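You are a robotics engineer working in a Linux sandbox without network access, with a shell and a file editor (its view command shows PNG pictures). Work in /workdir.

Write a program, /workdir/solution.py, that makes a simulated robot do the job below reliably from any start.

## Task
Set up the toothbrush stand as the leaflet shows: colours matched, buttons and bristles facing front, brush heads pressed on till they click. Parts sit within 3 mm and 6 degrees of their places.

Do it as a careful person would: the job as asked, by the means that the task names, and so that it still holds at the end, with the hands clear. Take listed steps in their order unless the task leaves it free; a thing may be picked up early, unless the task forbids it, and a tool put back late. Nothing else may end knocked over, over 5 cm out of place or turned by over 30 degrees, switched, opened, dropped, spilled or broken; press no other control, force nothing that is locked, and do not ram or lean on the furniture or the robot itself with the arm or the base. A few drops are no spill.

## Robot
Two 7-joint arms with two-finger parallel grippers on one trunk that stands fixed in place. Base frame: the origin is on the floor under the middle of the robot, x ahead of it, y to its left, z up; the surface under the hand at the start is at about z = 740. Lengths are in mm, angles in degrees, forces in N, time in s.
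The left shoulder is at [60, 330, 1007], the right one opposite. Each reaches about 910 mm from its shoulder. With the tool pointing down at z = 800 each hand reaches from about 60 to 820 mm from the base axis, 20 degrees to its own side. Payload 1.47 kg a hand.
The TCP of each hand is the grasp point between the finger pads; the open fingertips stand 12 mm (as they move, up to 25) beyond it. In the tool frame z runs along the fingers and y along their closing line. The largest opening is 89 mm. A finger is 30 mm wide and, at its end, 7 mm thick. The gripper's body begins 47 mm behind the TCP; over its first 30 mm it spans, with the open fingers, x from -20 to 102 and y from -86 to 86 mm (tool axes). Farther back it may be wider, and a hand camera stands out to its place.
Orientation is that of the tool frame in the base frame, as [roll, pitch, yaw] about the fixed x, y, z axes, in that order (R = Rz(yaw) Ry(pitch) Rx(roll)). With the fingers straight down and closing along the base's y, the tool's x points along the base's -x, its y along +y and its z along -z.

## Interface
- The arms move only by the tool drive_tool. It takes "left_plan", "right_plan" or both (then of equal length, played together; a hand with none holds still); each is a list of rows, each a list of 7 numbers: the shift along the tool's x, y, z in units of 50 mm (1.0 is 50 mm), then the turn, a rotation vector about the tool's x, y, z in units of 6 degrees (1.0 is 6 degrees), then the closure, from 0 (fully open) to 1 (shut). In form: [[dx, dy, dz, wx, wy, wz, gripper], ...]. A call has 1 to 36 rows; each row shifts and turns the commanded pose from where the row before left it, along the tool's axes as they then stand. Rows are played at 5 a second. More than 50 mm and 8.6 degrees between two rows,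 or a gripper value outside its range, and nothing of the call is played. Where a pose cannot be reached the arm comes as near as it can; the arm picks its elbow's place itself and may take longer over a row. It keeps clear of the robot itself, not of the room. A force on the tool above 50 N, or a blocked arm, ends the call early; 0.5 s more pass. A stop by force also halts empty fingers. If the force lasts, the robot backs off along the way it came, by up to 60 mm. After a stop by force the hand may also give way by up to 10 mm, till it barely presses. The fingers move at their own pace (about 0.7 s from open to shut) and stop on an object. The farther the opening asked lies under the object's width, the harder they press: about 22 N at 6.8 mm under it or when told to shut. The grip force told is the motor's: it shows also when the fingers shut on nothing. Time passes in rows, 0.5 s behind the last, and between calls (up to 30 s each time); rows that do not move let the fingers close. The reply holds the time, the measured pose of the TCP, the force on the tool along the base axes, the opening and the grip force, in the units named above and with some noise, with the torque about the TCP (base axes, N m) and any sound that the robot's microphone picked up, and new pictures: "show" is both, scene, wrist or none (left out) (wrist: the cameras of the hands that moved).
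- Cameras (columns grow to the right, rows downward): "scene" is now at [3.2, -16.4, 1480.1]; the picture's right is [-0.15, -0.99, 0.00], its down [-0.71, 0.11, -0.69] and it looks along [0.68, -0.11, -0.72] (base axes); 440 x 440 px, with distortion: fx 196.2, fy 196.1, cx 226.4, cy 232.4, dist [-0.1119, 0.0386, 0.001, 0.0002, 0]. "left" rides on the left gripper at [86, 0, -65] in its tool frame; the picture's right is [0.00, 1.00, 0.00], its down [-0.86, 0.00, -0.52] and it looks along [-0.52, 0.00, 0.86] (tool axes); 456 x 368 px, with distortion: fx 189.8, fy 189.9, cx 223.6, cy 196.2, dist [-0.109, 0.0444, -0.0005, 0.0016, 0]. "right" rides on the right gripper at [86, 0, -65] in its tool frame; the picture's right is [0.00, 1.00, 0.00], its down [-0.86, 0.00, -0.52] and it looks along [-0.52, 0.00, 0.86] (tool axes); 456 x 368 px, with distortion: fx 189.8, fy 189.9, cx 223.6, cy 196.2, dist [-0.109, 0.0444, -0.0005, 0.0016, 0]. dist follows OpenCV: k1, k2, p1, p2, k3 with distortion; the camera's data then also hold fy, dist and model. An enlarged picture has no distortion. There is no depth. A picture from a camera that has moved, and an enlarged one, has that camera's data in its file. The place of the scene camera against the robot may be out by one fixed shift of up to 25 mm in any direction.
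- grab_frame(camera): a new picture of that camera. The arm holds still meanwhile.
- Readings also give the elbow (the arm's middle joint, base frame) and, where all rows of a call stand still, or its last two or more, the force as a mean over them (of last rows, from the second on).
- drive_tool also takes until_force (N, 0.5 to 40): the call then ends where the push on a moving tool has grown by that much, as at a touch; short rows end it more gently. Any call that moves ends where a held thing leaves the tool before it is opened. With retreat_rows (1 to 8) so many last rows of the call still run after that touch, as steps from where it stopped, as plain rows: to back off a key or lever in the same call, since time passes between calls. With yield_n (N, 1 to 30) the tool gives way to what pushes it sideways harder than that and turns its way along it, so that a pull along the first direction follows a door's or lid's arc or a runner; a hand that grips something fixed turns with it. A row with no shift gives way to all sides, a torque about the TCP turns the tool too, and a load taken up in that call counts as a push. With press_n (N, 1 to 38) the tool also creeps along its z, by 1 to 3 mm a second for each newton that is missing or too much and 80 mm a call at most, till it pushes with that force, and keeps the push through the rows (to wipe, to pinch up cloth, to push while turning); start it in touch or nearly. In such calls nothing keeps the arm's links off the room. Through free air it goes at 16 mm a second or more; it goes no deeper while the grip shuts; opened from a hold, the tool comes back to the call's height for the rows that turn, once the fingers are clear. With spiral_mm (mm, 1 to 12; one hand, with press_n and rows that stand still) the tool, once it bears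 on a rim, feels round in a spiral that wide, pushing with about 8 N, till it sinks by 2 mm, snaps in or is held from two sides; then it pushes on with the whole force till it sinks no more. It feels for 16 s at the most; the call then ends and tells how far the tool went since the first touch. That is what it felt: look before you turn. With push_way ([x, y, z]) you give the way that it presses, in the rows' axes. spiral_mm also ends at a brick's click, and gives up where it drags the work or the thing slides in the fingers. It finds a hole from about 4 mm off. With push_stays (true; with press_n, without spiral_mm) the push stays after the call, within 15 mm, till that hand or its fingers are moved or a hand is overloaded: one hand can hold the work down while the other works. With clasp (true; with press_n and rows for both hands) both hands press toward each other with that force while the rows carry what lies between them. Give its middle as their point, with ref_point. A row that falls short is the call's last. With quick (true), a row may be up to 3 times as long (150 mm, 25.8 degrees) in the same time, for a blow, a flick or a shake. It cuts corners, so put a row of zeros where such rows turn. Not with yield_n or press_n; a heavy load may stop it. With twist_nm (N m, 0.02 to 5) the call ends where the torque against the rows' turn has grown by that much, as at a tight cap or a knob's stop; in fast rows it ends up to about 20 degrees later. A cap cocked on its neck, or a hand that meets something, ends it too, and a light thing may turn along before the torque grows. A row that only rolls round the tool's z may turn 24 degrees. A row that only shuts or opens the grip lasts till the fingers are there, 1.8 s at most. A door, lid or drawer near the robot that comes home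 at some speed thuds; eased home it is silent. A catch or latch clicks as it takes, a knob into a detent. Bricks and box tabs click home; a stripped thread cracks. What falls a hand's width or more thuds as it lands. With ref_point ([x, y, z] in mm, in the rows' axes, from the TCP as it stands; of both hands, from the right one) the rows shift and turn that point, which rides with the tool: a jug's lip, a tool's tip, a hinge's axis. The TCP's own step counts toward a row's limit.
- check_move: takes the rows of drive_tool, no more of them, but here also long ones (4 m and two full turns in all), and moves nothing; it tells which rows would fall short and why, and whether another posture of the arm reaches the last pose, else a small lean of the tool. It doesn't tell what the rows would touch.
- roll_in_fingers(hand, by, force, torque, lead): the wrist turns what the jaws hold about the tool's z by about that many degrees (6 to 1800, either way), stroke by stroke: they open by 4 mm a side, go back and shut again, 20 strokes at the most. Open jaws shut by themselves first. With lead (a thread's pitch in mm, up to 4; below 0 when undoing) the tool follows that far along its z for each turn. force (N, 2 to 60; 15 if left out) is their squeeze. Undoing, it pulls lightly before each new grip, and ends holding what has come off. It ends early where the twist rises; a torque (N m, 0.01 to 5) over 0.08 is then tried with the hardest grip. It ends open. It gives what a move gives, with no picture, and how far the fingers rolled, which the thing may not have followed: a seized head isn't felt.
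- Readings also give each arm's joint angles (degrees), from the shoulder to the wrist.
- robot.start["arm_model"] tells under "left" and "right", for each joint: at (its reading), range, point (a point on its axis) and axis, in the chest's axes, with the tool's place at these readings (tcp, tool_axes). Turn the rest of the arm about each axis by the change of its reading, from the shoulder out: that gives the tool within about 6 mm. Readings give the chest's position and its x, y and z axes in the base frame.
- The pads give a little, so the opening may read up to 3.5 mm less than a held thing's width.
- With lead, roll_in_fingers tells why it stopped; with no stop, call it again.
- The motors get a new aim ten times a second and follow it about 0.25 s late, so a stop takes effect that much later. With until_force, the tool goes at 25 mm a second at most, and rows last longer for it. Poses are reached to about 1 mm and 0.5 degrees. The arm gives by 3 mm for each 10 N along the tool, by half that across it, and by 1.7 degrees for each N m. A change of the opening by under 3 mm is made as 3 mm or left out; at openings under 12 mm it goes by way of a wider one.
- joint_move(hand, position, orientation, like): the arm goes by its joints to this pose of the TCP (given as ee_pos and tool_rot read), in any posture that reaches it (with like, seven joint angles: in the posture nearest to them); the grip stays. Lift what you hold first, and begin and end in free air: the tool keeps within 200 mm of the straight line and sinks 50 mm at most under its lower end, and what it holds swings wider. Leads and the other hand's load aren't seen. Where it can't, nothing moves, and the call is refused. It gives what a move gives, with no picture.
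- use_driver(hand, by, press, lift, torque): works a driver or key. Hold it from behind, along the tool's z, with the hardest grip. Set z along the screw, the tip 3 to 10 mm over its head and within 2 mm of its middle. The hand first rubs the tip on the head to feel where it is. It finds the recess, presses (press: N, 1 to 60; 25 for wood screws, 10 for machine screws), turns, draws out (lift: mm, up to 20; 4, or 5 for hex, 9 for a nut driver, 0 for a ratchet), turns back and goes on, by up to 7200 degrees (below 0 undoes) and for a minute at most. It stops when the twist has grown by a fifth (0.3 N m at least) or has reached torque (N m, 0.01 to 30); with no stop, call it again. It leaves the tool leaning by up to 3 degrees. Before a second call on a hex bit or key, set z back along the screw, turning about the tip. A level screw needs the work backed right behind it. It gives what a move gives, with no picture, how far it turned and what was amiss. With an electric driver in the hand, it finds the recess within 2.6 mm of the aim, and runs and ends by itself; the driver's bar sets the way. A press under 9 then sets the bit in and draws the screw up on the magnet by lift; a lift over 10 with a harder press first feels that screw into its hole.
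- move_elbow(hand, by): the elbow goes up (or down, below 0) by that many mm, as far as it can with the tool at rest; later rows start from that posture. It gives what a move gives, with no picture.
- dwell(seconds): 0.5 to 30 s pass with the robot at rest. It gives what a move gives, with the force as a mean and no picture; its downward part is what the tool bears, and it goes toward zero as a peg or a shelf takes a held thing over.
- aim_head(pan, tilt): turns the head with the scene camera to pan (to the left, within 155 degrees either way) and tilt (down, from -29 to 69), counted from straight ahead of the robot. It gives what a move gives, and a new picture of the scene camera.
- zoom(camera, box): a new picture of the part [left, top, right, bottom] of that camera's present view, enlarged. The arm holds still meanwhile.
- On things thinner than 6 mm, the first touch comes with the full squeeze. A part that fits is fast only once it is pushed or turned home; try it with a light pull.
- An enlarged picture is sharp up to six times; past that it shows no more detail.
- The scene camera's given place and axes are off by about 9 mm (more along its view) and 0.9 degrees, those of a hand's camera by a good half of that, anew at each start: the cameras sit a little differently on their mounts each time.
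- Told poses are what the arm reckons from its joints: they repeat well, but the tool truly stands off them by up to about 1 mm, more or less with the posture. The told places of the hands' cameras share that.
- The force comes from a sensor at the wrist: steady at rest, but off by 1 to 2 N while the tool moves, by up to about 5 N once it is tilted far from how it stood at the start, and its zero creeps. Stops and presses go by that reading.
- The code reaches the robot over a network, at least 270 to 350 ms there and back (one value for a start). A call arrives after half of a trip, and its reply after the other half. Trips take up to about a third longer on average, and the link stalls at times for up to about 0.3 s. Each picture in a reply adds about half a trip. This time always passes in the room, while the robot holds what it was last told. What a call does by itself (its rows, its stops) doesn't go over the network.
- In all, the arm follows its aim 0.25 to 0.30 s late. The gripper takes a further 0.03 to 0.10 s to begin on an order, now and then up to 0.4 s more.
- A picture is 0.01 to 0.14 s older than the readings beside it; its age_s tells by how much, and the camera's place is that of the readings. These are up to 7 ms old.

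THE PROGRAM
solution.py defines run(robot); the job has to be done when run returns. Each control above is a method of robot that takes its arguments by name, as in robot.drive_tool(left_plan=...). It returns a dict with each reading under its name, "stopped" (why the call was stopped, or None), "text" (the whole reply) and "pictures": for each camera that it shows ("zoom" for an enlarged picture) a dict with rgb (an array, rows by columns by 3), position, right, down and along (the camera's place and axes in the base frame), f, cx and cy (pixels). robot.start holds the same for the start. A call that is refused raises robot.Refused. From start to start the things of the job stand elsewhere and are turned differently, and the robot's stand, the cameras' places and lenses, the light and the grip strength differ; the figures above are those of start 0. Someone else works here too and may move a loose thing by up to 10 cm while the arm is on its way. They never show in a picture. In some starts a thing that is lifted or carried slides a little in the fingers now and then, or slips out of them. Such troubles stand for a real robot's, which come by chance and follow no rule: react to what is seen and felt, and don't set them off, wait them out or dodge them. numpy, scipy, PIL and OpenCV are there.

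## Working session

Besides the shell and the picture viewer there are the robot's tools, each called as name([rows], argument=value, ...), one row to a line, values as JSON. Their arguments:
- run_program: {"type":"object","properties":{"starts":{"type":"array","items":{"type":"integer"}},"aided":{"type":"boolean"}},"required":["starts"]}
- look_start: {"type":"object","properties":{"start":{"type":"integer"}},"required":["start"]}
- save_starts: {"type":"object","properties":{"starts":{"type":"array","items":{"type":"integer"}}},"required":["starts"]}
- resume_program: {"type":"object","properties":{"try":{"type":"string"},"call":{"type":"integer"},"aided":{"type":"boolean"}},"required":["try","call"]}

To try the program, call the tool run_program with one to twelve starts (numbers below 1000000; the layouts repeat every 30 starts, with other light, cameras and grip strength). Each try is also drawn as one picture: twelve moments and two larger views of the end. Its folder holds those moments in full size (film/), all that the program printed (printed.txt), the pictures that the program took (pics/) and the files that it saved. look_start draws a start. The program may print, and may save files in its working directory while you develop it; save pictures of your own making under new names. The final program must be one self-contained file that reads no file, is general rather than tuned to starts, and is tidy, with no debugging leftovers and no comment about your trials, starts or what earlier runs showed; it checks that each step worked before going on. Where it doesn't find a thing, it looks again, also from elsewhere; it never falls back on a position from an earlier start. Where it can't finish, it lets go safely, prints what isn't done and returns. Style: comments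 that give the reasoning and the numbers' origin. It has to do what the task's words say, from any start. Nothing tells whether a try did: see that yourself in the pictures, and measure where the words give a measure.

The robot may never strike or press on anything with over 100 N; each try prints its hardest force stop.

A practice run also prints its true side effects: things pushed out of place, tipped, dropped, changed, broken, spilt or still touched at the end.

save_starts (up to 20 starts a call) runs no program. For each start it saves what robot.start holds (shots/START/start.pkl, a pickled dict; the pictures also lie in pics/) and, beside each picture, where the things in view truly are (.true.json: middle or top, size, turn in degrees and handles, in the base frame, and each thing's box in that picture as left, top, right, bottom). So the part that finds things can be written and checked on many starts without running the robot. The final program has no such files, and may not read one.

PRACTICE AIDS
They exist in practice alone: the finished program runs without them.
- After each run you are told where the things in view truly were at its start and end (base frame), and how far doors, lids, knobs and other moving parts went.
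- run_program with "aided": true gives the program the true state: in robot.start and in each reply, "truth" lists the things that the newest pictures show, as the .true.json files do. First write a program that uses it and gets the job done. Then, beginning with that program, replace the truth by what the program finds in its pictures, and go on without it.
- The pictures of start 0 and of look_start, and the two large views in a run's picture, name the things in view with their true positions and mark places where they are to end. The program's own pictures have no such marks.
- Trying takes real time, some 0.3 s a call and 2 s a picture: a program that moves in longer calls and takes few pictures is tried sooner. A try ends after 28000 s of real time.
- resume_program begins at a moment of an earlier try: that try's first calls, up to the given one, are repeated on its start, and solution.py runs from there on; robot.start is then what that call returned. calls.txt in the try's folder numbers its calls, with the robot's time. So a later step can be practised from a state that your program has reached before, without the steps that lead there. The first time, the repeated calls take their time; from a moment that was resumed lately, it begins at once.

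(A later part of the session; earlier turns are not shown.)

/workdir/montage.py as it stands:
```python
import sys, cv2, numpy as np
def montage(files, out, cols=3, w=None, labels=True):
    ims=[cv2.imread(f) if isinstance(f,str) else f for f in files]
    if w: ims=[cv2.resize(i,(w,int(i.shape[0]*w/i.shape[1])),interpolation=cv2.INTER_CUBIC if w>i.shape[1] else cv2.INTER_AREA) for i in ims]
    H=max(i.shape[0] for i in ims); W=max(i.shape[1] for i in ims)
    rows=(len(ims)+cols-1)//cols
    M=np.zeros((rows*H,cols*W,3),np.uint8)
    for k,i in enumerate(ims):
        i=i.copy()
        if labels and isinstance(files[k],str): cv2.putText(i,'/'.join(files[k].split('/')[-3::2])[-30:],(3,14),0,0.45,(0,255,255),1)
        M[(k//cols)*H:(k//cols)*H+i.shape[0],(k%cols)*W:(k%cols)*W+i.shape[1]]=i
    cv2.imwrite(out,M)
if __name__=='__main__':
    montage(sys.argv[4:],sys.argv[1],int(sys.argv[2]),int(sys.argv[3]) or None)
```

```bash
cd /workdir; ls runs/003_start4 runs/003_start4/*/; cat runs/003_start4/calls.txt; python3 montage.py /tmp/m.png 2 880 $(ls runs/003_start4/pics/*zoom*.png | head -4)
```

```text
runs/003_start4:
calls.txt
film
film.png
pics
printed.txt
solution.py

runs/003_start4/film/:
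00_0s.png
01_0s.png
02_6s.png
03_6s.png
04_6s.png
05_6s.png
06_13s.png
07_13s.png
08_13s.png
09_13s.png
10_16s.png
11_16s.png

runs/003_start4/pics/:
000_left.json
000_left.png
000_right.json
000_right.png
000_scene.json
000_scene.png
003_scene.json
003_scene.png
004_zoom.json
004_zoom.png
005_zoom.json
005_zoom.png
006_zoom.json
006_zoom.png
007_zoom.json
007_zoom.png
010_right.json
010_right.png
011_zoom.json
011_zoom.png
012_zoom.json
012_zoom.png
013_zoom.json
013_zoom.png
014_zoom.json
014_zoom.png
015_zoom.json
015_zoom.png
1 2.7 s drive_tool
2 5.0 s drive_tool
3 6.5 s aim_head
4 7.0 s zoom
5 7.5 s zoom
6 8.0 s zoom
7 8.5 s zoom
8 12.6 s drive_tool
9 12.9 s grab_frame
10 13.4 s zoom
11 14.0 s zoom
12 14.5 s zoom
13 15.0 s zoom
14 15.5 s zoom
```

View /tmp/m.png

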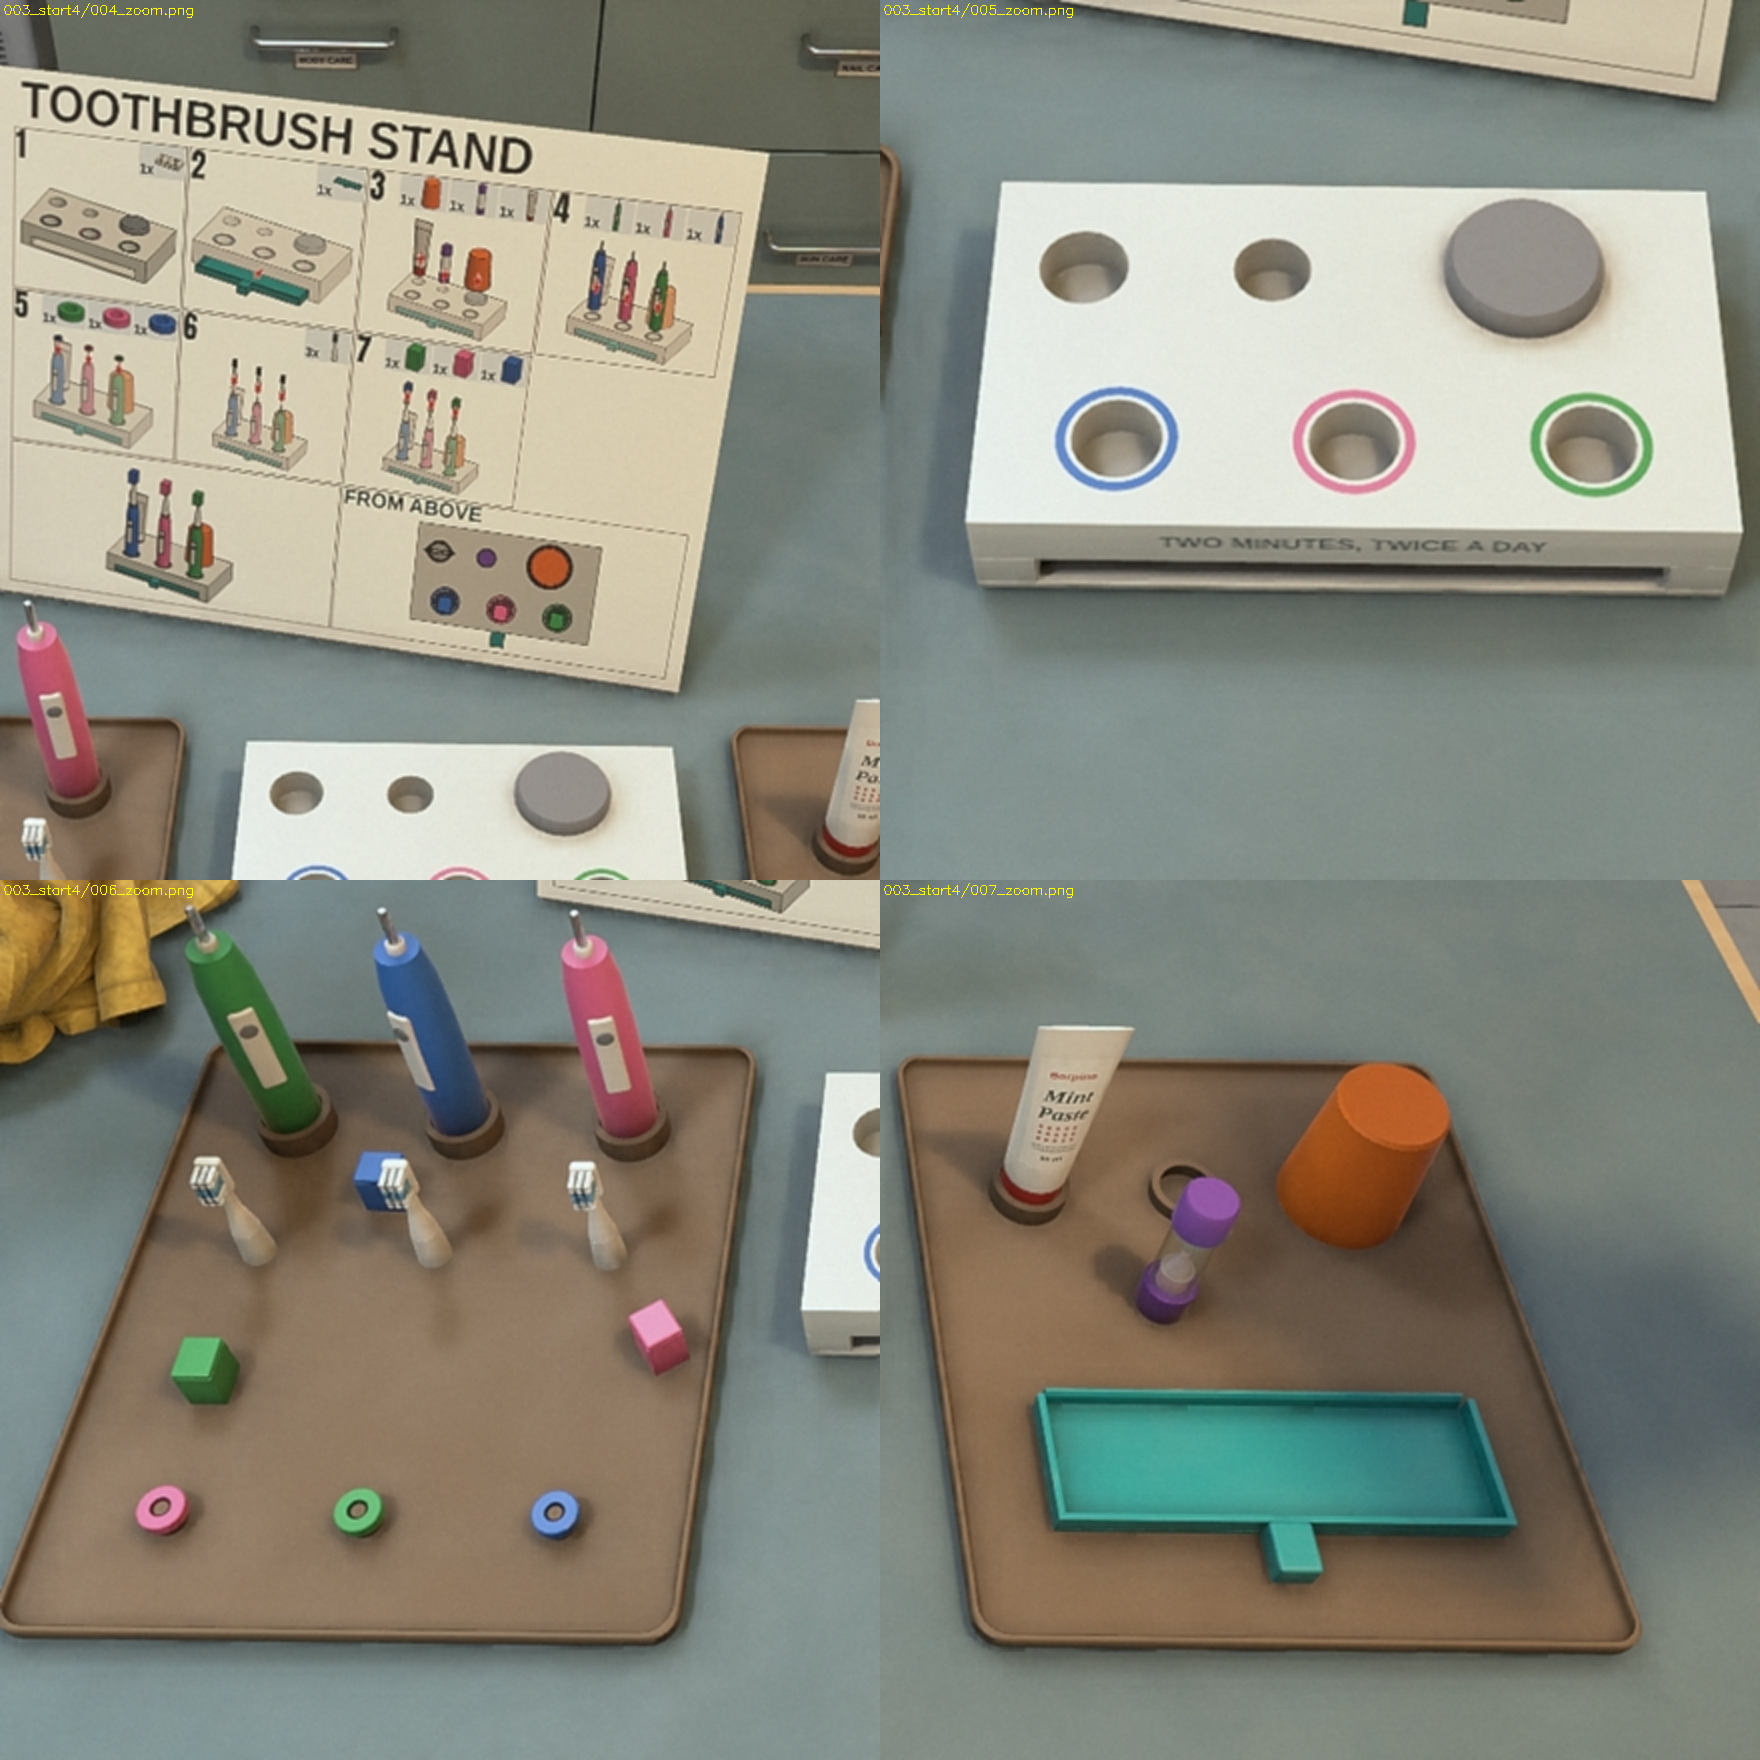

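```bash
cd /workdir; python3 montage.py /tmp/m.png 2 900 runs/003_start4/pics/010_right.png $(ls runs/003_start4/pics/*zoom*.png | tail -5)
```

```text
(no output)
```

View /tmp/m.png

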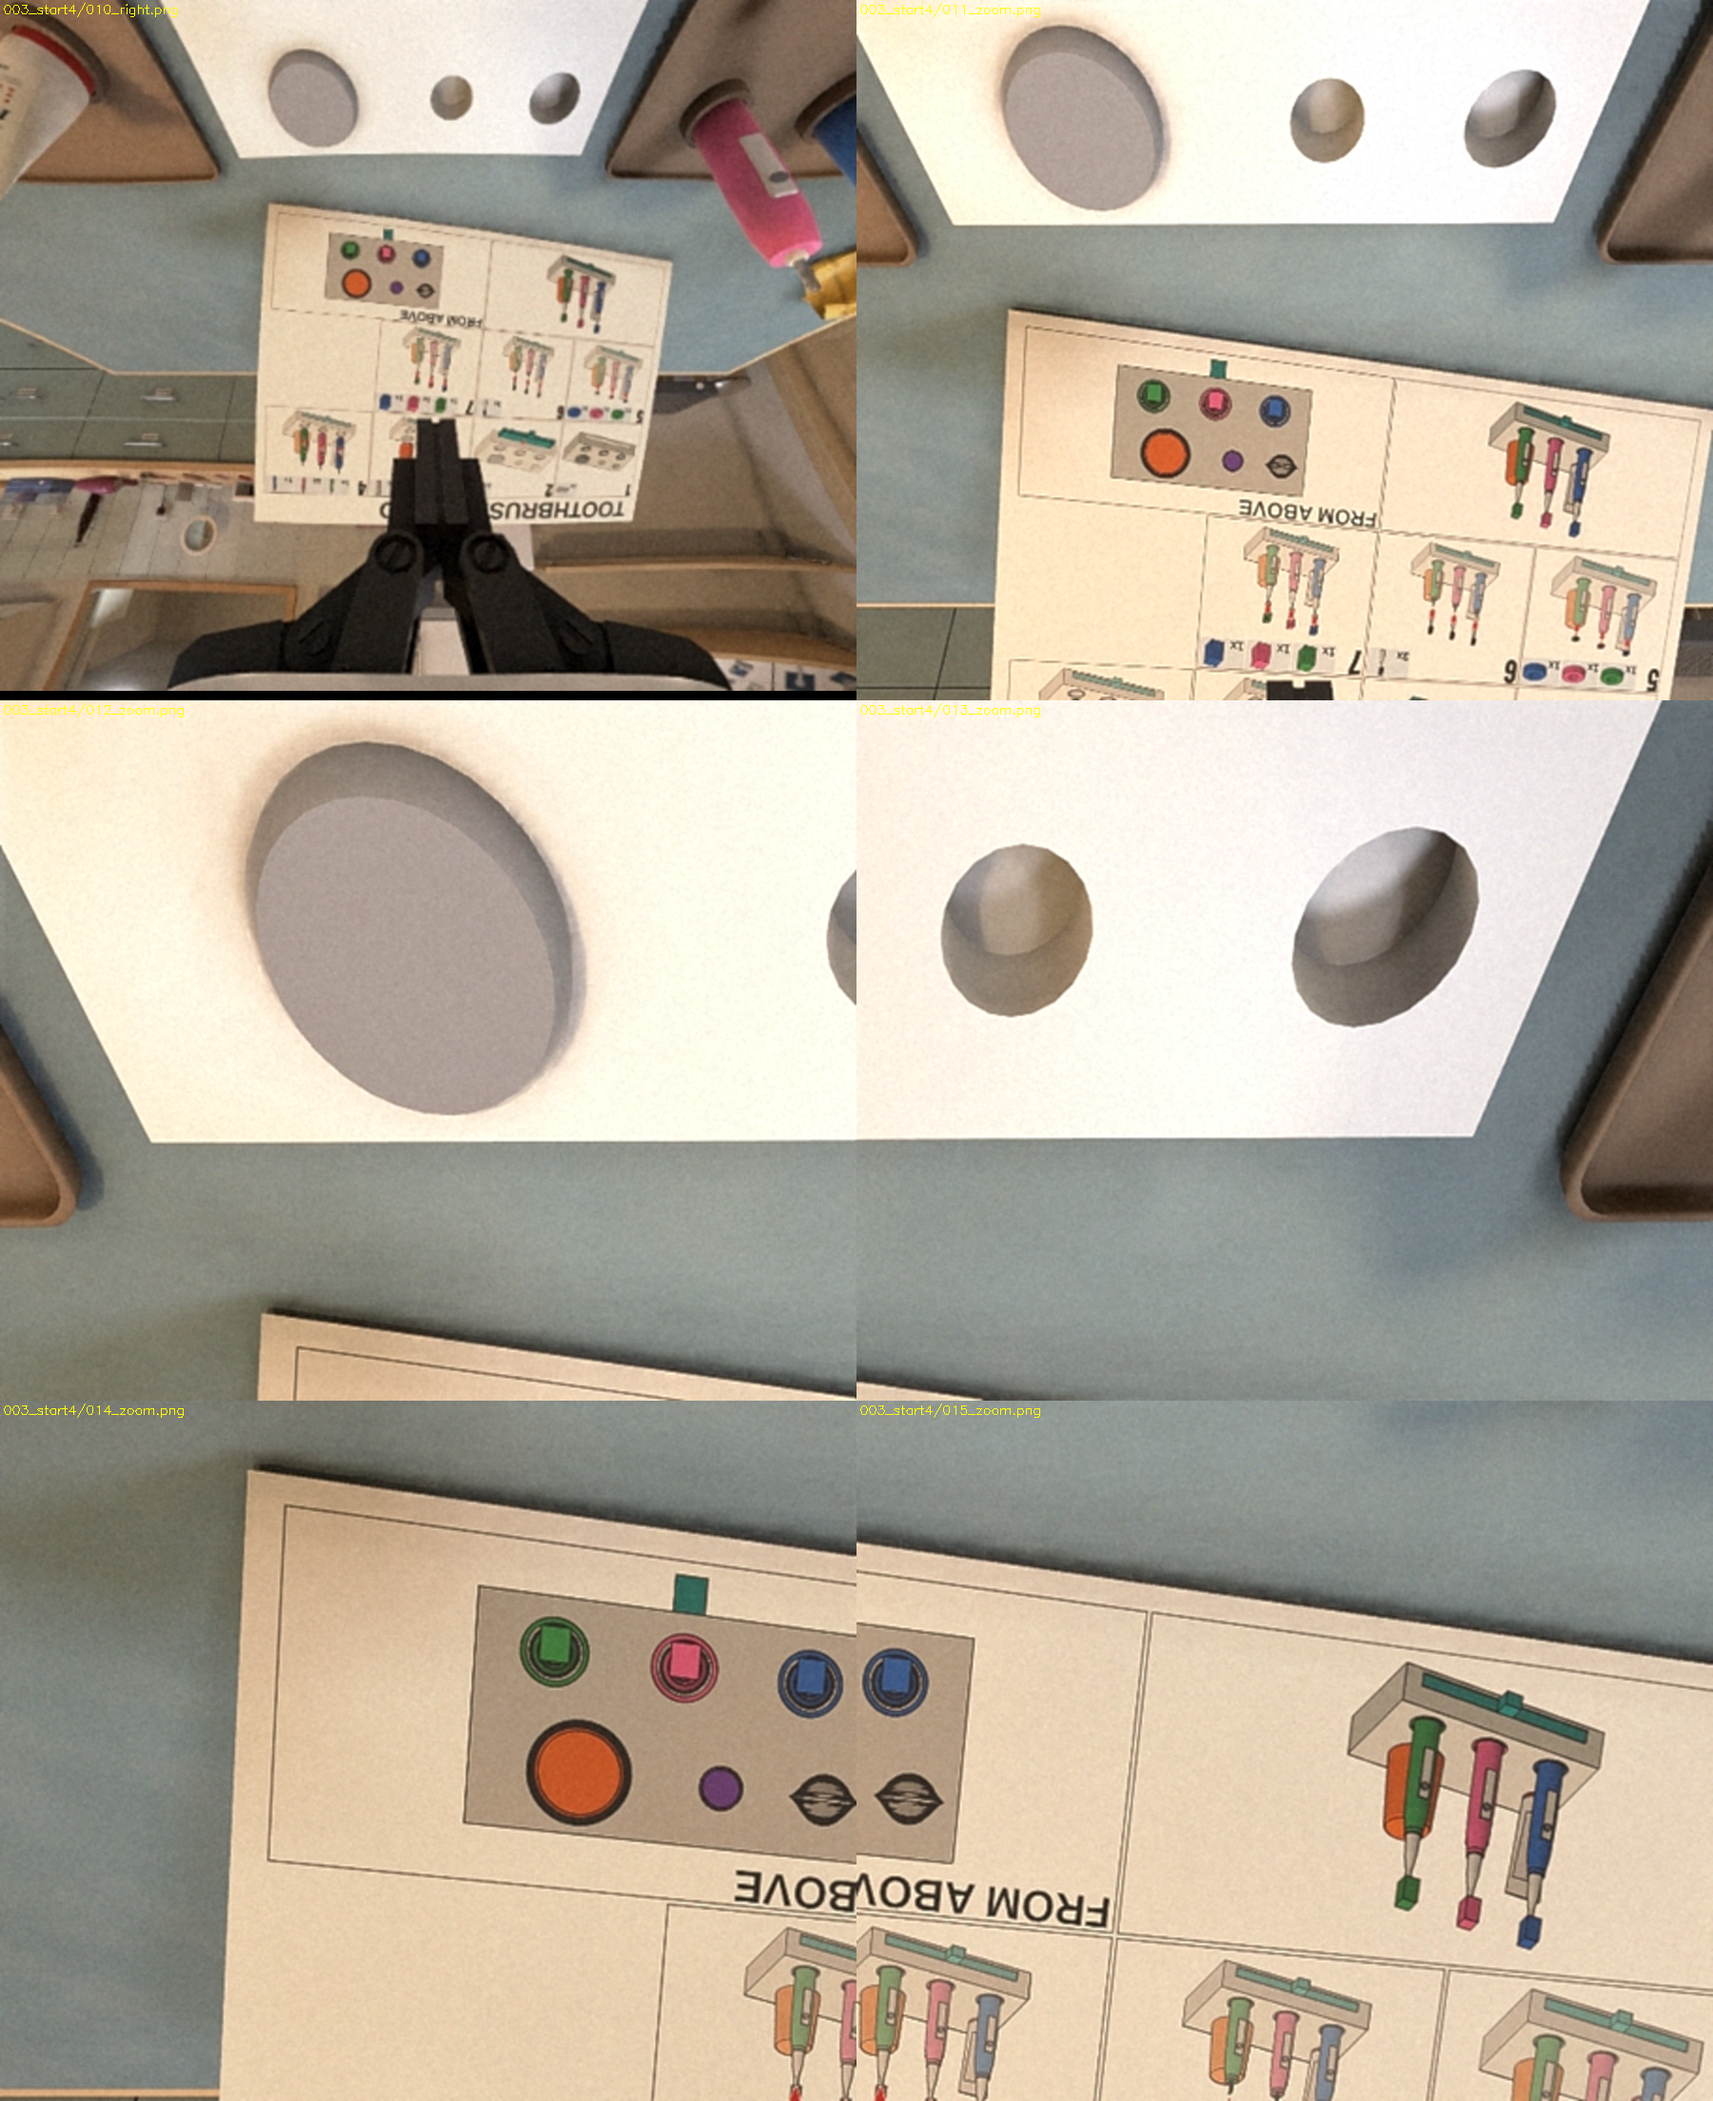

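View /workdir/runs/003_start4/film.png

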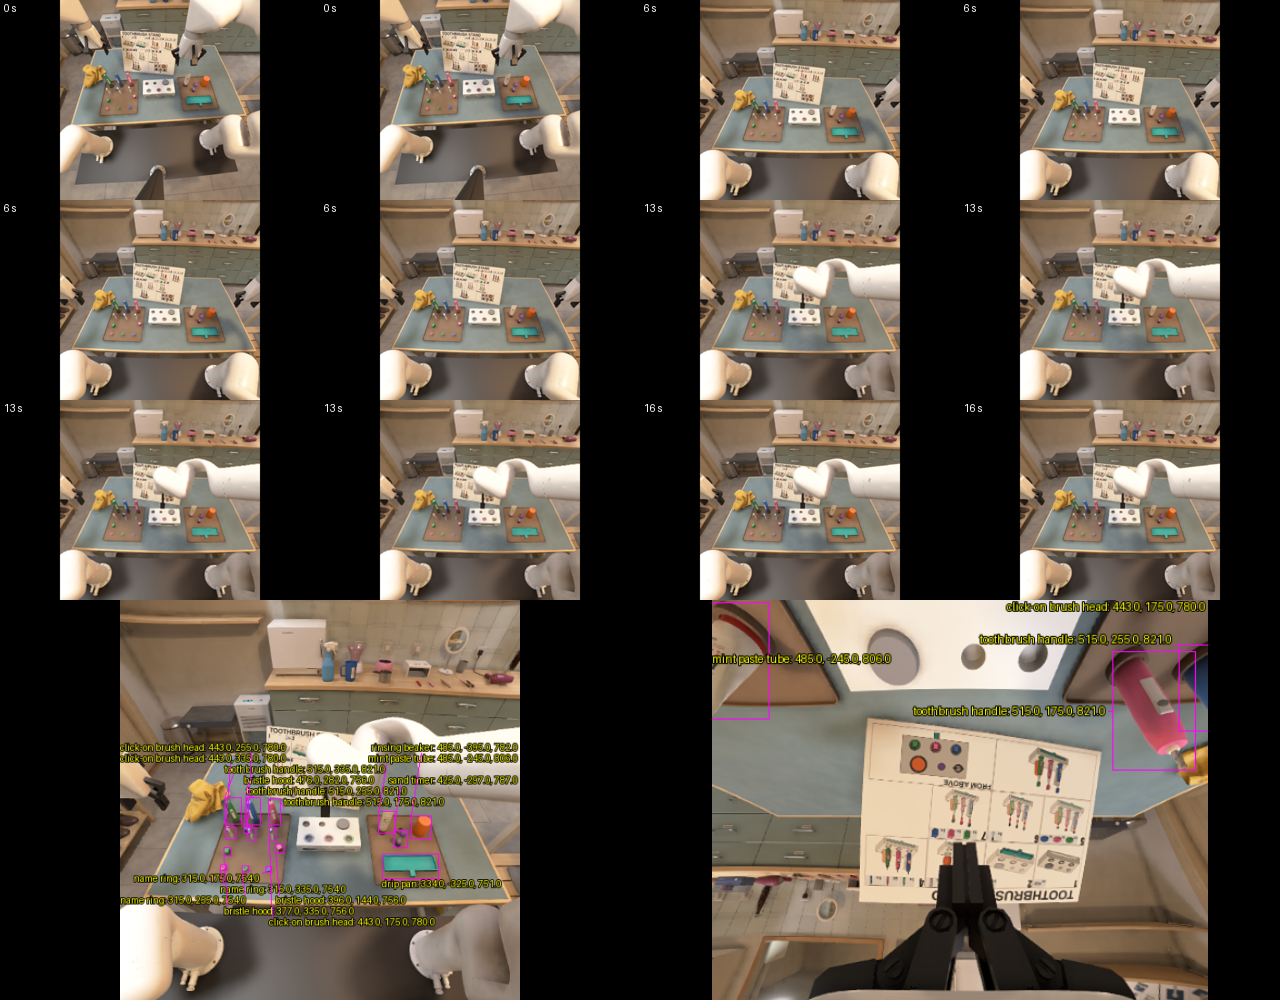

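```bash
mkdir -p /workdir/dev; cd /workdir
cat > dev/base0.py <<'EOF'
import numpy as np, cv2, pickle
from scipy.spatial.transform import Rotation as Rot
DOWN=np.diag([-1.,1,-1])
def Rz(a): return Rot.from_euler('z',a,degrees=True).as_matrix()
def Ry(a): return Rot.from_euler('y',a,degrees=True).as_matrix()
def Rx(a): return Rot.from_euler('x',a,degrees=True).as_matrix()
def ori(yaw,tilt=0): return Rz(yaw)@Ry(-tilt)@DOWN
CAM=np.array([86,0,-65.])
class Dev:
    def __init__(s,robot):
        s.robot=robot; s.r=robot.start; s.shots=[]; s.g={'left':0,'right':0}
        s.pic={h:robot.start['pictures'].get(h) for h in ('left','right')}
    def pose(s,h):
        return np.array(s.r[h+'_ee_pos']), Rot.from_euler('xyz',s.r[h+'_tool_rot'],degrees=True).as_matrix()
    def go(s,h,p,R=None,g=None,step=45,ang=8,hold=0,**kw):
        p0,R0=s.pose(h); p=np.array(p,float)
        if R is None: R=R0
        if g is not None: s.g[h]=g
        rv=Rot.from_matrix(R0.T@R).as_rotvec()
        n=int(max(1,np.ceil(np.linalg.norm(p-p0)/step),np.ceil(np.degrees(np.linalg.norm(rv))/ang)))
        out=[];Rc=R0
        for i in range(n):
            out.append(list(Rc.T@(p-p0)/n/50)+list(np.degrees(rv)/n/6)+[s.g[h]])
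            Rc=Rc@Rot.from_rotvec(rv/n).as_matrix()
        out+=[[0]*6+[s.g[h]]]*hold
        for i in range(0,len(out),36):
            s.r=s.robot.drive_tool(**{h+'_plan':out[i:i+36]},**kw)
            if s.r['stopped']: break
        p1,R1=s.pose(h)
        print(h,'to',p.round(1),'err',(p1-p).round(1),np.degrees(Rot.from_matrix(R1@R.T).as_rotvec()).round(2),'F',s.r[h+'_force'],'w',s.r[h+'_gripper_width'],'J',s.r[h+'_joint angles'],s.r['stopped'] or '')
        return s.r
    def zoom(s,h,P,span,tag=''):
        p,R=s.pose(h); c=s.pic[h]
        C=p+R@CAM; A=np.array([[0,1,0],[-.8554,0,-.518],[-.518,0,.8554]])@R.T
        d=A@(np.array(P,float)-C); x=d[:2]/d[2]; hs=span/2/d[2]
        pts=np.array([x-[hs,hs*368/456],x+[hs,hs*368/456]])
        k=c['dist']; r2=(pts**2).sum(1)[:,None]; uv=pts*(1+k[0]*r2+k[1]*r2**2)*c['f']+[c['cx'],c['cy']]
        try: z=s.robot.zoom(camera=h,box=[float(v) for v in uv.ravel()])
        except s.robot.Refused as e:
            print('refused',uv.ravel(),e); return
        pic=z['pictures']['zoom']; print('zoom',tag,uv.ravel().round(),z['text'],pic['rgb'].shape)
        s.shots.append(dict(tag=tag,hand=h,pic=pic,r={k:v for k,v in s.r.items() if k not in('pictures','text')}))
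        return pic
    def save(s): pickle.dump(s.shots,open('shots.pkl','wb'))
def truth(robot):
    T={}
    t=robot.start['truth']
    return t
EOF
cat dev/base0.py > solution.py; cat >> solution.py <<'EOF'
def run(robot):
    print(robot.start['truth'] if len(str(robot.start['truth']))<300 else str(robot.start['truth'])[:300])
    d=Dev(robot)
    d.go('right',[350,-350,1050],DOWN)
    S=np.array([450,0,785.])
    d.go('left',[450,0,1000],DOWN)
    for z,yaws in ((930,(0,60,120,180,240)),(860,(240,180,120,60,0))):
        for y in yaws:
            d.go('left',[450,0,z],ori(y),hold=2)
            d.zoom('left',S,280,'cal')
    for y,t in ((0,-25),(90,-25),(90,20),(0,20)):
        R=ori(y,t); d.go('left',S+[0,0,0]-R[:,2]*130,R,hold=2)
        d.zoom('left',S,280,'cal')
    # small moves
    d.go('left',[420,0,900],DOWN,hold=2)
    for k in range(3): d.go('left',[420,0,900],DOWN,hold=1)
    for dx in (0.3,0.6,1,2,1,0.6,0.3,0): d.go('left',[420+dx,0,900],DOWN,hold=1)
    for k in range(3):
        r=robot.drive_tool(left_plan=[[0]*7]); print(r['left_ee_pos'],r['left_tool_rot'])
    # fingers against the white top
    for g in (0,.5,.8,1):
        d.go('left',[420,0,830],DOWN,g=g,hold=5)
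        d.zoom('left',[420,0,818],130,'fingers')
    # slot
    d.go('left',[330,0,860],DOWN,g=0)
    d.go('left',[345,0,800],ori(0,15),hold=2)
    d.zoom('left',[390,0,760],280,'front')
    d.zoom('left',[390,0,760],70,'front')
    d.zoom('left',[390,95,760],70,'front')
    d.zoom('left',[390,-95,760],70,'front')
    d.go('left',[330,0,900],DOWN)
    # parts from the right side
    d.go('left',[450,40,960],ori(90,0))
    d.go('left',[515,110,905],ori(90,25),hold=2)
    d.zoom('left',[515,175,885],50,'shaft')
    d.zoom('left',[515,175,830],200,'handle')
    d.go('left',[443,110,900],ori(90,25))
    d.go('left',[443,125,830],ori(90,25),hold=2)
    d.zoom('left',[443,175,780],110,'head')
    d.zoom('left',[443,175,805],45,'head')
    d.zoom('left',[443,175,755],45,'head')
    d.zoom('left',[396,144,755],55,'hood')
    d.go('left',[400,110,900],ori(90,0))
    d.go('left',[315,150,830],ori(90,0))
    d.go('left',[315,160,790],ori(90,10),hold=2)
    d.zoom('left',[315,175,753],40,'ring')
    d.go('left',[315,160,900],ori(90,0))
    d.go('left',[350,255,900],ori(0,0))
    d.go('left',[400,255,830],ori(0,20),hold=2)
    d.zoom('left',[443,255,780],110,'headfront')
    d.zoom('left',[443,255,805],45,'headfront')
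    d.zoom('left',[515,175,830],200,'handlefront')
    d.go('left',[350,255,1000],ori(0,0))
    d.save()
EOF
```

```text
(no output)
```

run_program(starts=[4], aided=true)

```text
start 4: the program ran to its end; ended at 115 s after 81 calls; force stops 0; side effects: none; picture: runs/004_start4/film.png
truly, at the start (base frame, mm): toothbrush handle middle [515.0, 255.0, 821.0], turned -115.0 degrees; name ring middle [315.0, 175.0, 754.0], turned -90.0 degrees; bristle hood middle [476.0, 282.0, 756.0], turned -2.0 degrees; toothbrush handle middle [515.0, 175.0, 821.0], turned -75.0 degrees; name ring middle [315.0, 335.0, 754.0], turned -90.0 degrees; bristle hood middle [396.0, 144.0, 756.0], turned -55.0 degrees; toothbrush handle middle [515.0, 335.0, 821.0], turned -60.0 degrees; name ring middle [315.0, 255.0, 754.0], turned -90.0 degrees; bristle hood middle [377.0, 335.0, 756.0], turned -90.0 degrees; drip pan middle [334.0, -325.0, 751.0], turned -90.0 degrees; mint paste tube middle [485.0, -245.0, 806.0], turned -90.0 degrees; sand timer middle [425.0, -297.0, 787.0], turned 152.0 degrees; rinsing beaker middle [485.0, -395.0, 782.0], turned -90.0 degrees; click-on brush head middle [443.0, 335.0, 780.0], turned -90.0 degrees; click-on brush head middle [443.0, 255.0, 780.0], turned -90.0 degrees; click-on brush head middle [443.0, 175.0, 780.0], turned -90.0 degrees
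truly, at the end (base frame, mm): toothbrush handle middle [515.0, 255.0, 821.0], turned -115.0 degrees; name ring middle [315.0, 175.0, 754.0], turned -90.0 degrees; bristle hood middle [476.0, 282.0, 756.0], turned -2.0 degrees; toothbrush handle middle [515.0, 175.0, 821.0], turned -75.0 degrees; name ring middle [315.0, 335.0, 754.0], turned -90.0 degrees; bristle hood middle [396.0, 144.0, 756.0], turned -55.0 degrees; toothbrush handle middle [515.0, 335.0, 821.0], turned -60.0 degrees; name ring middle [315.0, 255.0, 754.0], turned -90.0 degrees; bristle hood middle [377.0, 335.0, 756.0], turned -90.0 degrees; drip pan middle [334.0, -325.0, 751.0], turned -90.0 degrees; mint paste tube middle [485.0, -245.0, 806.0], turned -90.0 degrees; sand timer middle [425.0, -297.0, 787.0], turned 152.0 degrees; rinsing beaker middle [485.0, -395.0, 782.0], turned -90.0 degrees; click-on brush head middle [443.0, 335.0, 780.0], turned -90.0 degrees; click-on brush head middle [443.0, 255.0, 780.0], turned -90.0 degrees; click-on brush head middle [443.0, 175.0, 780.0], turned -90.0 degrees
. 960.] err [-0.1  1.1 -1.1] [-0.1  0.3  0.2] F [0.2, 0.4, -0.2] w 88.7 J [146.5, -11.7, -105.9, 113.8, -12.3, 63.7, -44.1] 
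left to [515. 110. 905.] err [-0.1  0.2  0.6] [0.3 0.  0.2] F [-0.3, -0.2, 0.2] w 88.7 J [167.0, -36.0, -118.6, 97.5, -47.2, 89.2, -29.6] 
zoom shaft [195. 240. 251. 284.] 7.89 times; it has an f, cx and cy of its own (373, 456, 3)
zoom handle [130. 133. 316. 283.] 2.34 times; it has an f, cx and cy of its own (373, 456, 3)
left to [443. 110. 900.] err [-0.3  0.  -0.2] [-0.   -0.18 -0.08] F [-0.3, -0.1, 0.2] w 88.7 J [158.1, -26.7, -110.1, 112.9, -41.0, 82.9, -25.3] 
left to [443. 125. 830.] err [-0.2 -0.1 -0.4] [-0.   -0.09 -0.04] F [-0.1, -0.2, 0.0] w 88.7 J [159.6, -33.0, -115.3, 118.2, -48.5, 76.2, -20.0] 
zoom head [163. 176. 283. 274.] 3.67 times; it has an f, cx and cy of its own (373, 456, 3)
zoom head [196. 232. 250. 275.] 8.22 times; it has an f, cx and cy of its own (373, 456, 3)
zoom head [200. 183. 247. 221.] 9.77 times; it has an f, cx and cy of its own (373, 456, 3)
zoom hood [247. 156. 311. 209.] 6.86 times; it has an f, cx and cy of its own (373, 456, 3)
left to [400. 110. 900.] err [0.1 0.6 0.4] [-0.   0.3  0.2] F [0.1, 0.8, -0.5] w 88.7 J [112.3, -29.6, -74.5, 134.5, -33.5, 59.1, -30.9] 
left to [315. 150. 830.] err [ 0.5 -0.2 -0.4] [-0.1 -0.   0. ] F [0.2, 0.0, -0.5] w 88.7 J [97.1, -34.9, -66.1, 156.3, -44.0, 48.8, -22.1] 
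left to [315. 160. 790.] err [ 0.   0.2 -0.5] [-0.2   0.1   0.02] F [0.0, -0.2, -0.1] w 88.7 J [110.6, -19.8, -76.6, 154.4, -40.5, 44.5, -21.4] 
zoom ring [196. 211. 251. 255.] 8.21 times; it has an f, cx and cy of its own (373, 456, 3)
left to [315. 160. 900.] err [-0.4 -0.2  1.3] [-0.  -0.4 -0.2] F [0.0, -0.3, -0.3] w 88.7 J [90.9, -46.5, -53.1, 152.1, -39.7, 66.0, -23.3] 
left to [350. 255. 900.] err [ 0.3 -0.4 -0.1] [0.1 0.1 0.1] F [-0.1, -0.1, -0.6] w 88.7 J [89.7, -71.7, -62.2, 150.1, -57.2, 87.3, -116.4] 
left to [400. 255. 830.] err [ 0.2 -0.1 -0.2] [ 0.19  0.4  -0.23] F [-0.3, 0.1, -0.5] w 88.7 J [86.0, -71.9, -77.7, 160.5, -91.5, 70.1, -108.3] 
zoom headfront [161. 178. 285. 278.] 3.57 times; it has an f, cx and cy of its own (373, 456, 3)
zoom headfront [195. 234. 252. 278.] 7.89 times; it has an f, cx and cy of its own (373, 456, 3)
refused [ 54.81766352 226.59846199 242.89168943 377.89536141] 377.8953614122882 is not a number from 0 to 368
left to [ 350.  255. 1000.] err [-1.5  0.3  0.1] [-0.5 -0.8  0.3] F [0.0, 0.1, -0.5] w 88.7 J [90.9, -69.0, -48.1, 139.3, -45.0, 97.0, -118.1]
```

```bash
cd /workdir; ls runs/004_start4; head -62 runs/004_start4/printed.txt | grep -v '^zoom' | cut -c1-170; python3 - <<'EOF'
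import pickle,cv2,sys
sys.path.insert(0,'.')
from montage import montage
S=pickle.load(open('runs/004_start4/shots.pkl','rb'))
for i,s in enumerate(S): print(i,s['tag'],end='; ')
montage([s['pic']['rgb'][...,::-1].copy() for s in S[14:]],'/tmp/m.png',4)
EOF
```

```text
calls.txt
film
film.png
pics
printed.txt
shots.pkl
solution.py
[{'name': 'toothbrush handle', 'centre': [515.0, 255.0, 821.0], 'size': [27.0, 27.0, 154.0], 'yaw': -115.0, 'tilt': 0, 'foot_top_z': [744.0, 898.0]}, {'name': 'name ring'
right to [ 350. -350. 1050.] err [-0.7 -0.4  0. ] [ 0.1 -0.1  0. ] F [0.1, 0.3, -0.1] w 88.7 J [61.0, -56.7, -39.9, 133.5, -32.5, 94.8, -146.8] 
left to [ 450.    0. 1000.] err [1.  0.4 0.2] [ 0.1 -0.1  0.4] F [0.2, 0.8, -0.1] w 88.7 J [150.7, -37.3, -90.5, 100.8, -37.9, 81.2, -112.7] 
left to [450.   0. 930.] err [-1.2 -0.7 -0.3] [-0.1 -0.2 -0.3] F [0.0, 0.1, -0.1] w 88.7 J [151.6, -40.7, -95.4, 108.8, -43.1, 72.2, -110.1] 
left to [450.   0. 930.] err [ 0.5  0.1 -0.7] [ 0.1   0.17 -0.1 ] F [0.0, 0.0, -0.1] w 88.7 J [154.7, -30.4, -103.8, 109.4, -32.4, 66.6, -57.1] 
left to [450.   0. 930.] err [-0.1  0.2  0.4] [-0.2   0.35  0.  ] F [0.1, 0.0, -0.1] w 88.7 J [161.3, -21.0, -114.6, 110.4, -21.2, 62.4, -4.6] 
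left to [450.   0. 930.] err [ 0.2 -0.5 -0.3] [ 0.2 -0.1  0.1] F [0.0, 0.0, -0.2] w 88.7 J [160.7, -21.9, -113.4, 110.3, -22.9, 62.6, 56.8] 
left to [450.   0. 930.] err [-0.4  0.7 -0.3] [ 0.04 -0.14  0.1 ] F [0.0, 0.1, -0.3] w 88.7 J [161.1, -20.7, -114.4, 110.8, -21.5, 62.0, 115.8] 
left to [450.   0. 860.] err [-0.8  0.2  0.1] [ 0.09 -0.05  0.1 ] F [0.0, 0.0, -0.2] w 88.7 J [164.3, -29.0, -118.3, 115.1, -31.7, 54.7, 122.5] 
left to [450.   0. 860.] err [0.9 0.  0.1] [-0.3 -0.2 -0.3] F [0.0, -0.1, -0.1] w 88.7 J [157.2, -38.8, -107.8, 113.9, -43.3, 60.3, 69.4] 
left to [450.   0. 860.] err [-0.5  0.  -0.4] [-0.  0.  0.] F [0.1, 0.0, -0.2] w 88.7 J [154.3, -48.5, -100.5, 112.7, -52.8, 67.5, 15.4] 
left to [450.   0. 860.] err [ 0.3 -0.4 -0.2] [0.19 0.12 0.  ] F [0.0, -0.1, -0.2] w 88.7 J [153.4, -56.8, -95.4, 111.5, -60.0, 74.3, -41.0] 
left to [450.   0. 860.] err [ 0.2  0.5 -0.2] [-0.1 -0.   0.2] F [0.1, -0.2, -0.2] w 88.7 J [152.6, -64.4, -90.7, 111.2, -66.2, 80.3, -98.1] 
left to [504.9   0.  902.8] err [-0.4 -0.1 -0. ] [-0.   0.2  0. ] F [0.4, -0.2, 0.4] w 88.7 J [170.4, -70.2, -95.3, 69.7, -47.4, 104.4, -117.2] 
left to [450.   54.9 902.8] err [ 0.3  0.3 -0. ] [-0.1  0.   0. ] F [0.4, 0.1, -0.1] w 88.7 J [121.1, -56.1, -86.0, 131.3, -49.2, 48.1, -27.4] 
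left to [450.  -44.5 907.2] err [-0.6 -0.3  0.1] [0.2 0.  0. ] F [0.0, -0.1, 0.1] w 88.7 J [94.2, 47.7, -65.1, 86.0, 25.7, 83.7, -62.1] 
left to [405.5   0.  907.2] err [ 0.5 -0.3 -0.6] [-0.38 -0.2   0.06] F [-0.2, 0.0, -0.4] w 88.7 J [149.9, 9.4, -102.6, 135.1, -10.0, 33.5, -123.8] 
left to [420.   0. 900.] err [0.3 0.6 0.3] [ 0.4 -0.  -0.4] F [0.0, 0.0, -0.2] w 88.7 J [156.3, -22.4, -108.1, 117.7, -25.6, 58.0, -119.2] 
left to [420.   0. 900.] err [-0.9  0.1  0.1] [-0.1 -0.   0.1] F [0.2, 0.0, -0.2] w 88.7 J [155.7, -22.2, -107.7, 118.2, -25.2, 57.4, -118.9] 
left to [420.   0. 900.] err [-0.1 -0.1  0.3] [-0.1 -0.   0.1] F [0.0, 0.0, -0.3] w 88.7 J [155.9, -22.4, -107.9, 118.0, -25.4, 57.5, -118.9] 
left to [420.   0. 900.] err [-0.1 -0.1  0.3] [-0.1 -0.   0.1] F [0.1, 0.1, -0.3] w 88.7 J [155.9, -22.4, -107.9, 118.0, -25.4, 57.5, -118.9] 
left to [420.3   0.  900. ] err [ 0.7 -0.4 -0.8] [-0.1  0.1  0.1] F [0.1, 0.0, -0.3] w 88.7 J [156.2, -22.7, -108.2, 117.8, -25.6, 57.5, -118.8] 
left to [420.6   0.  900. ] err [-0.5  0.8  0.4] [ 0.4 -0.  -0.4] F [0.1, 0.1, -0.2] w 88.7 J [156.2, -22.5, -108.0, 117.7, -25.7, 58.1, -119.1] 
left to [421.   0. 900.] err [ 0.1 -0.3  0.2] [-0.1  0.1  0.1] F [0.0, 0.2, -0.1] w 88.7 J [156.0, -22.6, -108.0, 117.8, -25.5, 57.6, -118.9] 
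left to [422.   0. 900.] err [ 0.1 -0.5 -0.7] [-0.1 -0.   0.1] F [0.0, 0.2, -0.1] w 88.7 J [156.3, -22.9, -108.3, 117.6, -25.8, 57.6, -118.8] 
left to [421.   0. 900.] err [0.3 1.  0.3] [-0.1 -0.   0.1] F [-0.1, 0.0, -0.2] w 88.7 J [155.7, -22.5, -107.8, 117.9, -25.5, 57.5, -119.0] 
left to [420.6   0.  900. ] err [-0.5 -0.6  0.2] [-0.1 -0.   0.2] F [0.0, -0.2, -0.2] w 88.7 J [155.9, -22.6, -107.8, 117.9, -25.6, 57.6, -118.7] 
left to [420.3   0.  900. ] err [ 0.1 -0.5  0.3] [ 0.4 -0.  -0.4] F [0.0, 0.0, -0.4] w 88.7 J [156.5, -22.8, -108.1, 117.5, -26.0, 58.2, -118.9] 
left to [420.   0. 900.] err [ 0.4  0.7 -0.8] [-0.1 -0.   0.1] F [-0.1, -0.1, -0.3] w 88.7 J [155.7, -22.6, -107.7, 118.1, -25.7, 57.4, -118.8] 
[420.5, 0.7, 899.3] [-179.9, 0.0, -179.9]
[420.5, 0.7, 899.3] [-179.9, 0.0, -179.9]
[420.5, 0.7, 899.3] [-179.9, 0.0, -179.9]
left to [420.   0. 830.] err [-0.6  0.2  0.4] [-0.1 -0.   0.1] F [0.1, 0.0, -0.4] w 88.7 J [163.8, -29.4, -117.6, 121.4, -34.7, 49.6, -112.8] 
left to [420.   0. 830.] err [ 0.6 -0.   0.3] [-0.1 -0.   0.2] F [-0.1, 0.1, -0.3] w 44.5 J [163.9, -29.6, -117.7, 121.1, -34.8, 49.7, -112.9] 
left to [420.   0. 830.] err [ 0.3 -0.5  0.1] [ 0.4 -0.  -0.3] F [0.0, 0.0, -0.2] w 17.3 J [164.4, -29.7, -117.9, 120.8, -35.2, 50.3, -112.9] 
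left to [420.   0. 830.] err [-0.7  0.2 -0.6] [-0.4  0.1  0.1] F [0.2, -0.2, -0.3] w 0.0 J [163.5, -29.6, -117.5, 121.6, -34.9, 49.2, -112.8] 
left to [330.   0. 860.] err [ 0.4 -0.3 -1. ] [-0.1 -0.3  0.1] F [0.0, 0.1, -0.4] w 88.7 J [144.8, -17.3, -92.7, 134.4, -24.2, 47.1, -111.0] 
left to [345.   0. 800.] err [-0.1  0.5  1.3] [ 0.19  0.2  -0.35] F [0.0, 0.1, -0.3] w 88.7 J [168.5, -16.3, -117.6, 139.9, -52.0, 33.2, -87.1] 
left to [330.   0. 900.] err [-0.4 -0.6  0. ] [-0.  -0.5 -0.1] F [0.0, 0.2, -0.1] w 88.7 J [133.5, -20.0, -79.1, 131.6, -24.8, 54.7, -110.3] 
left to [450.  40. 960.] err [-0.1  1.1 -1.1] [-0.1  0.3  0.2] F [0.2, 0.4, -0.2] w 88.7 J [146.5, -11.7, -105.9, 113.8, -12.3, 63.7, -44.1] 
0 cal; 1 cal; 2 cal; 3 cal; 4 cal; 5 cal; 6 cal; 7 cal; 8 cal; 9 cal; 10 cal; 11 cal; 12 cal; 13 cal; 14 fingers; 15 fingers; 16 fingers; 17 fingers; 18 front; 19 front; 20 front; 21 front; 22 shaft; 23 handle; 24 head; 25 head; 26 head; 27 hood; 28 ring; 29 headfront; 30 headfront; 
```

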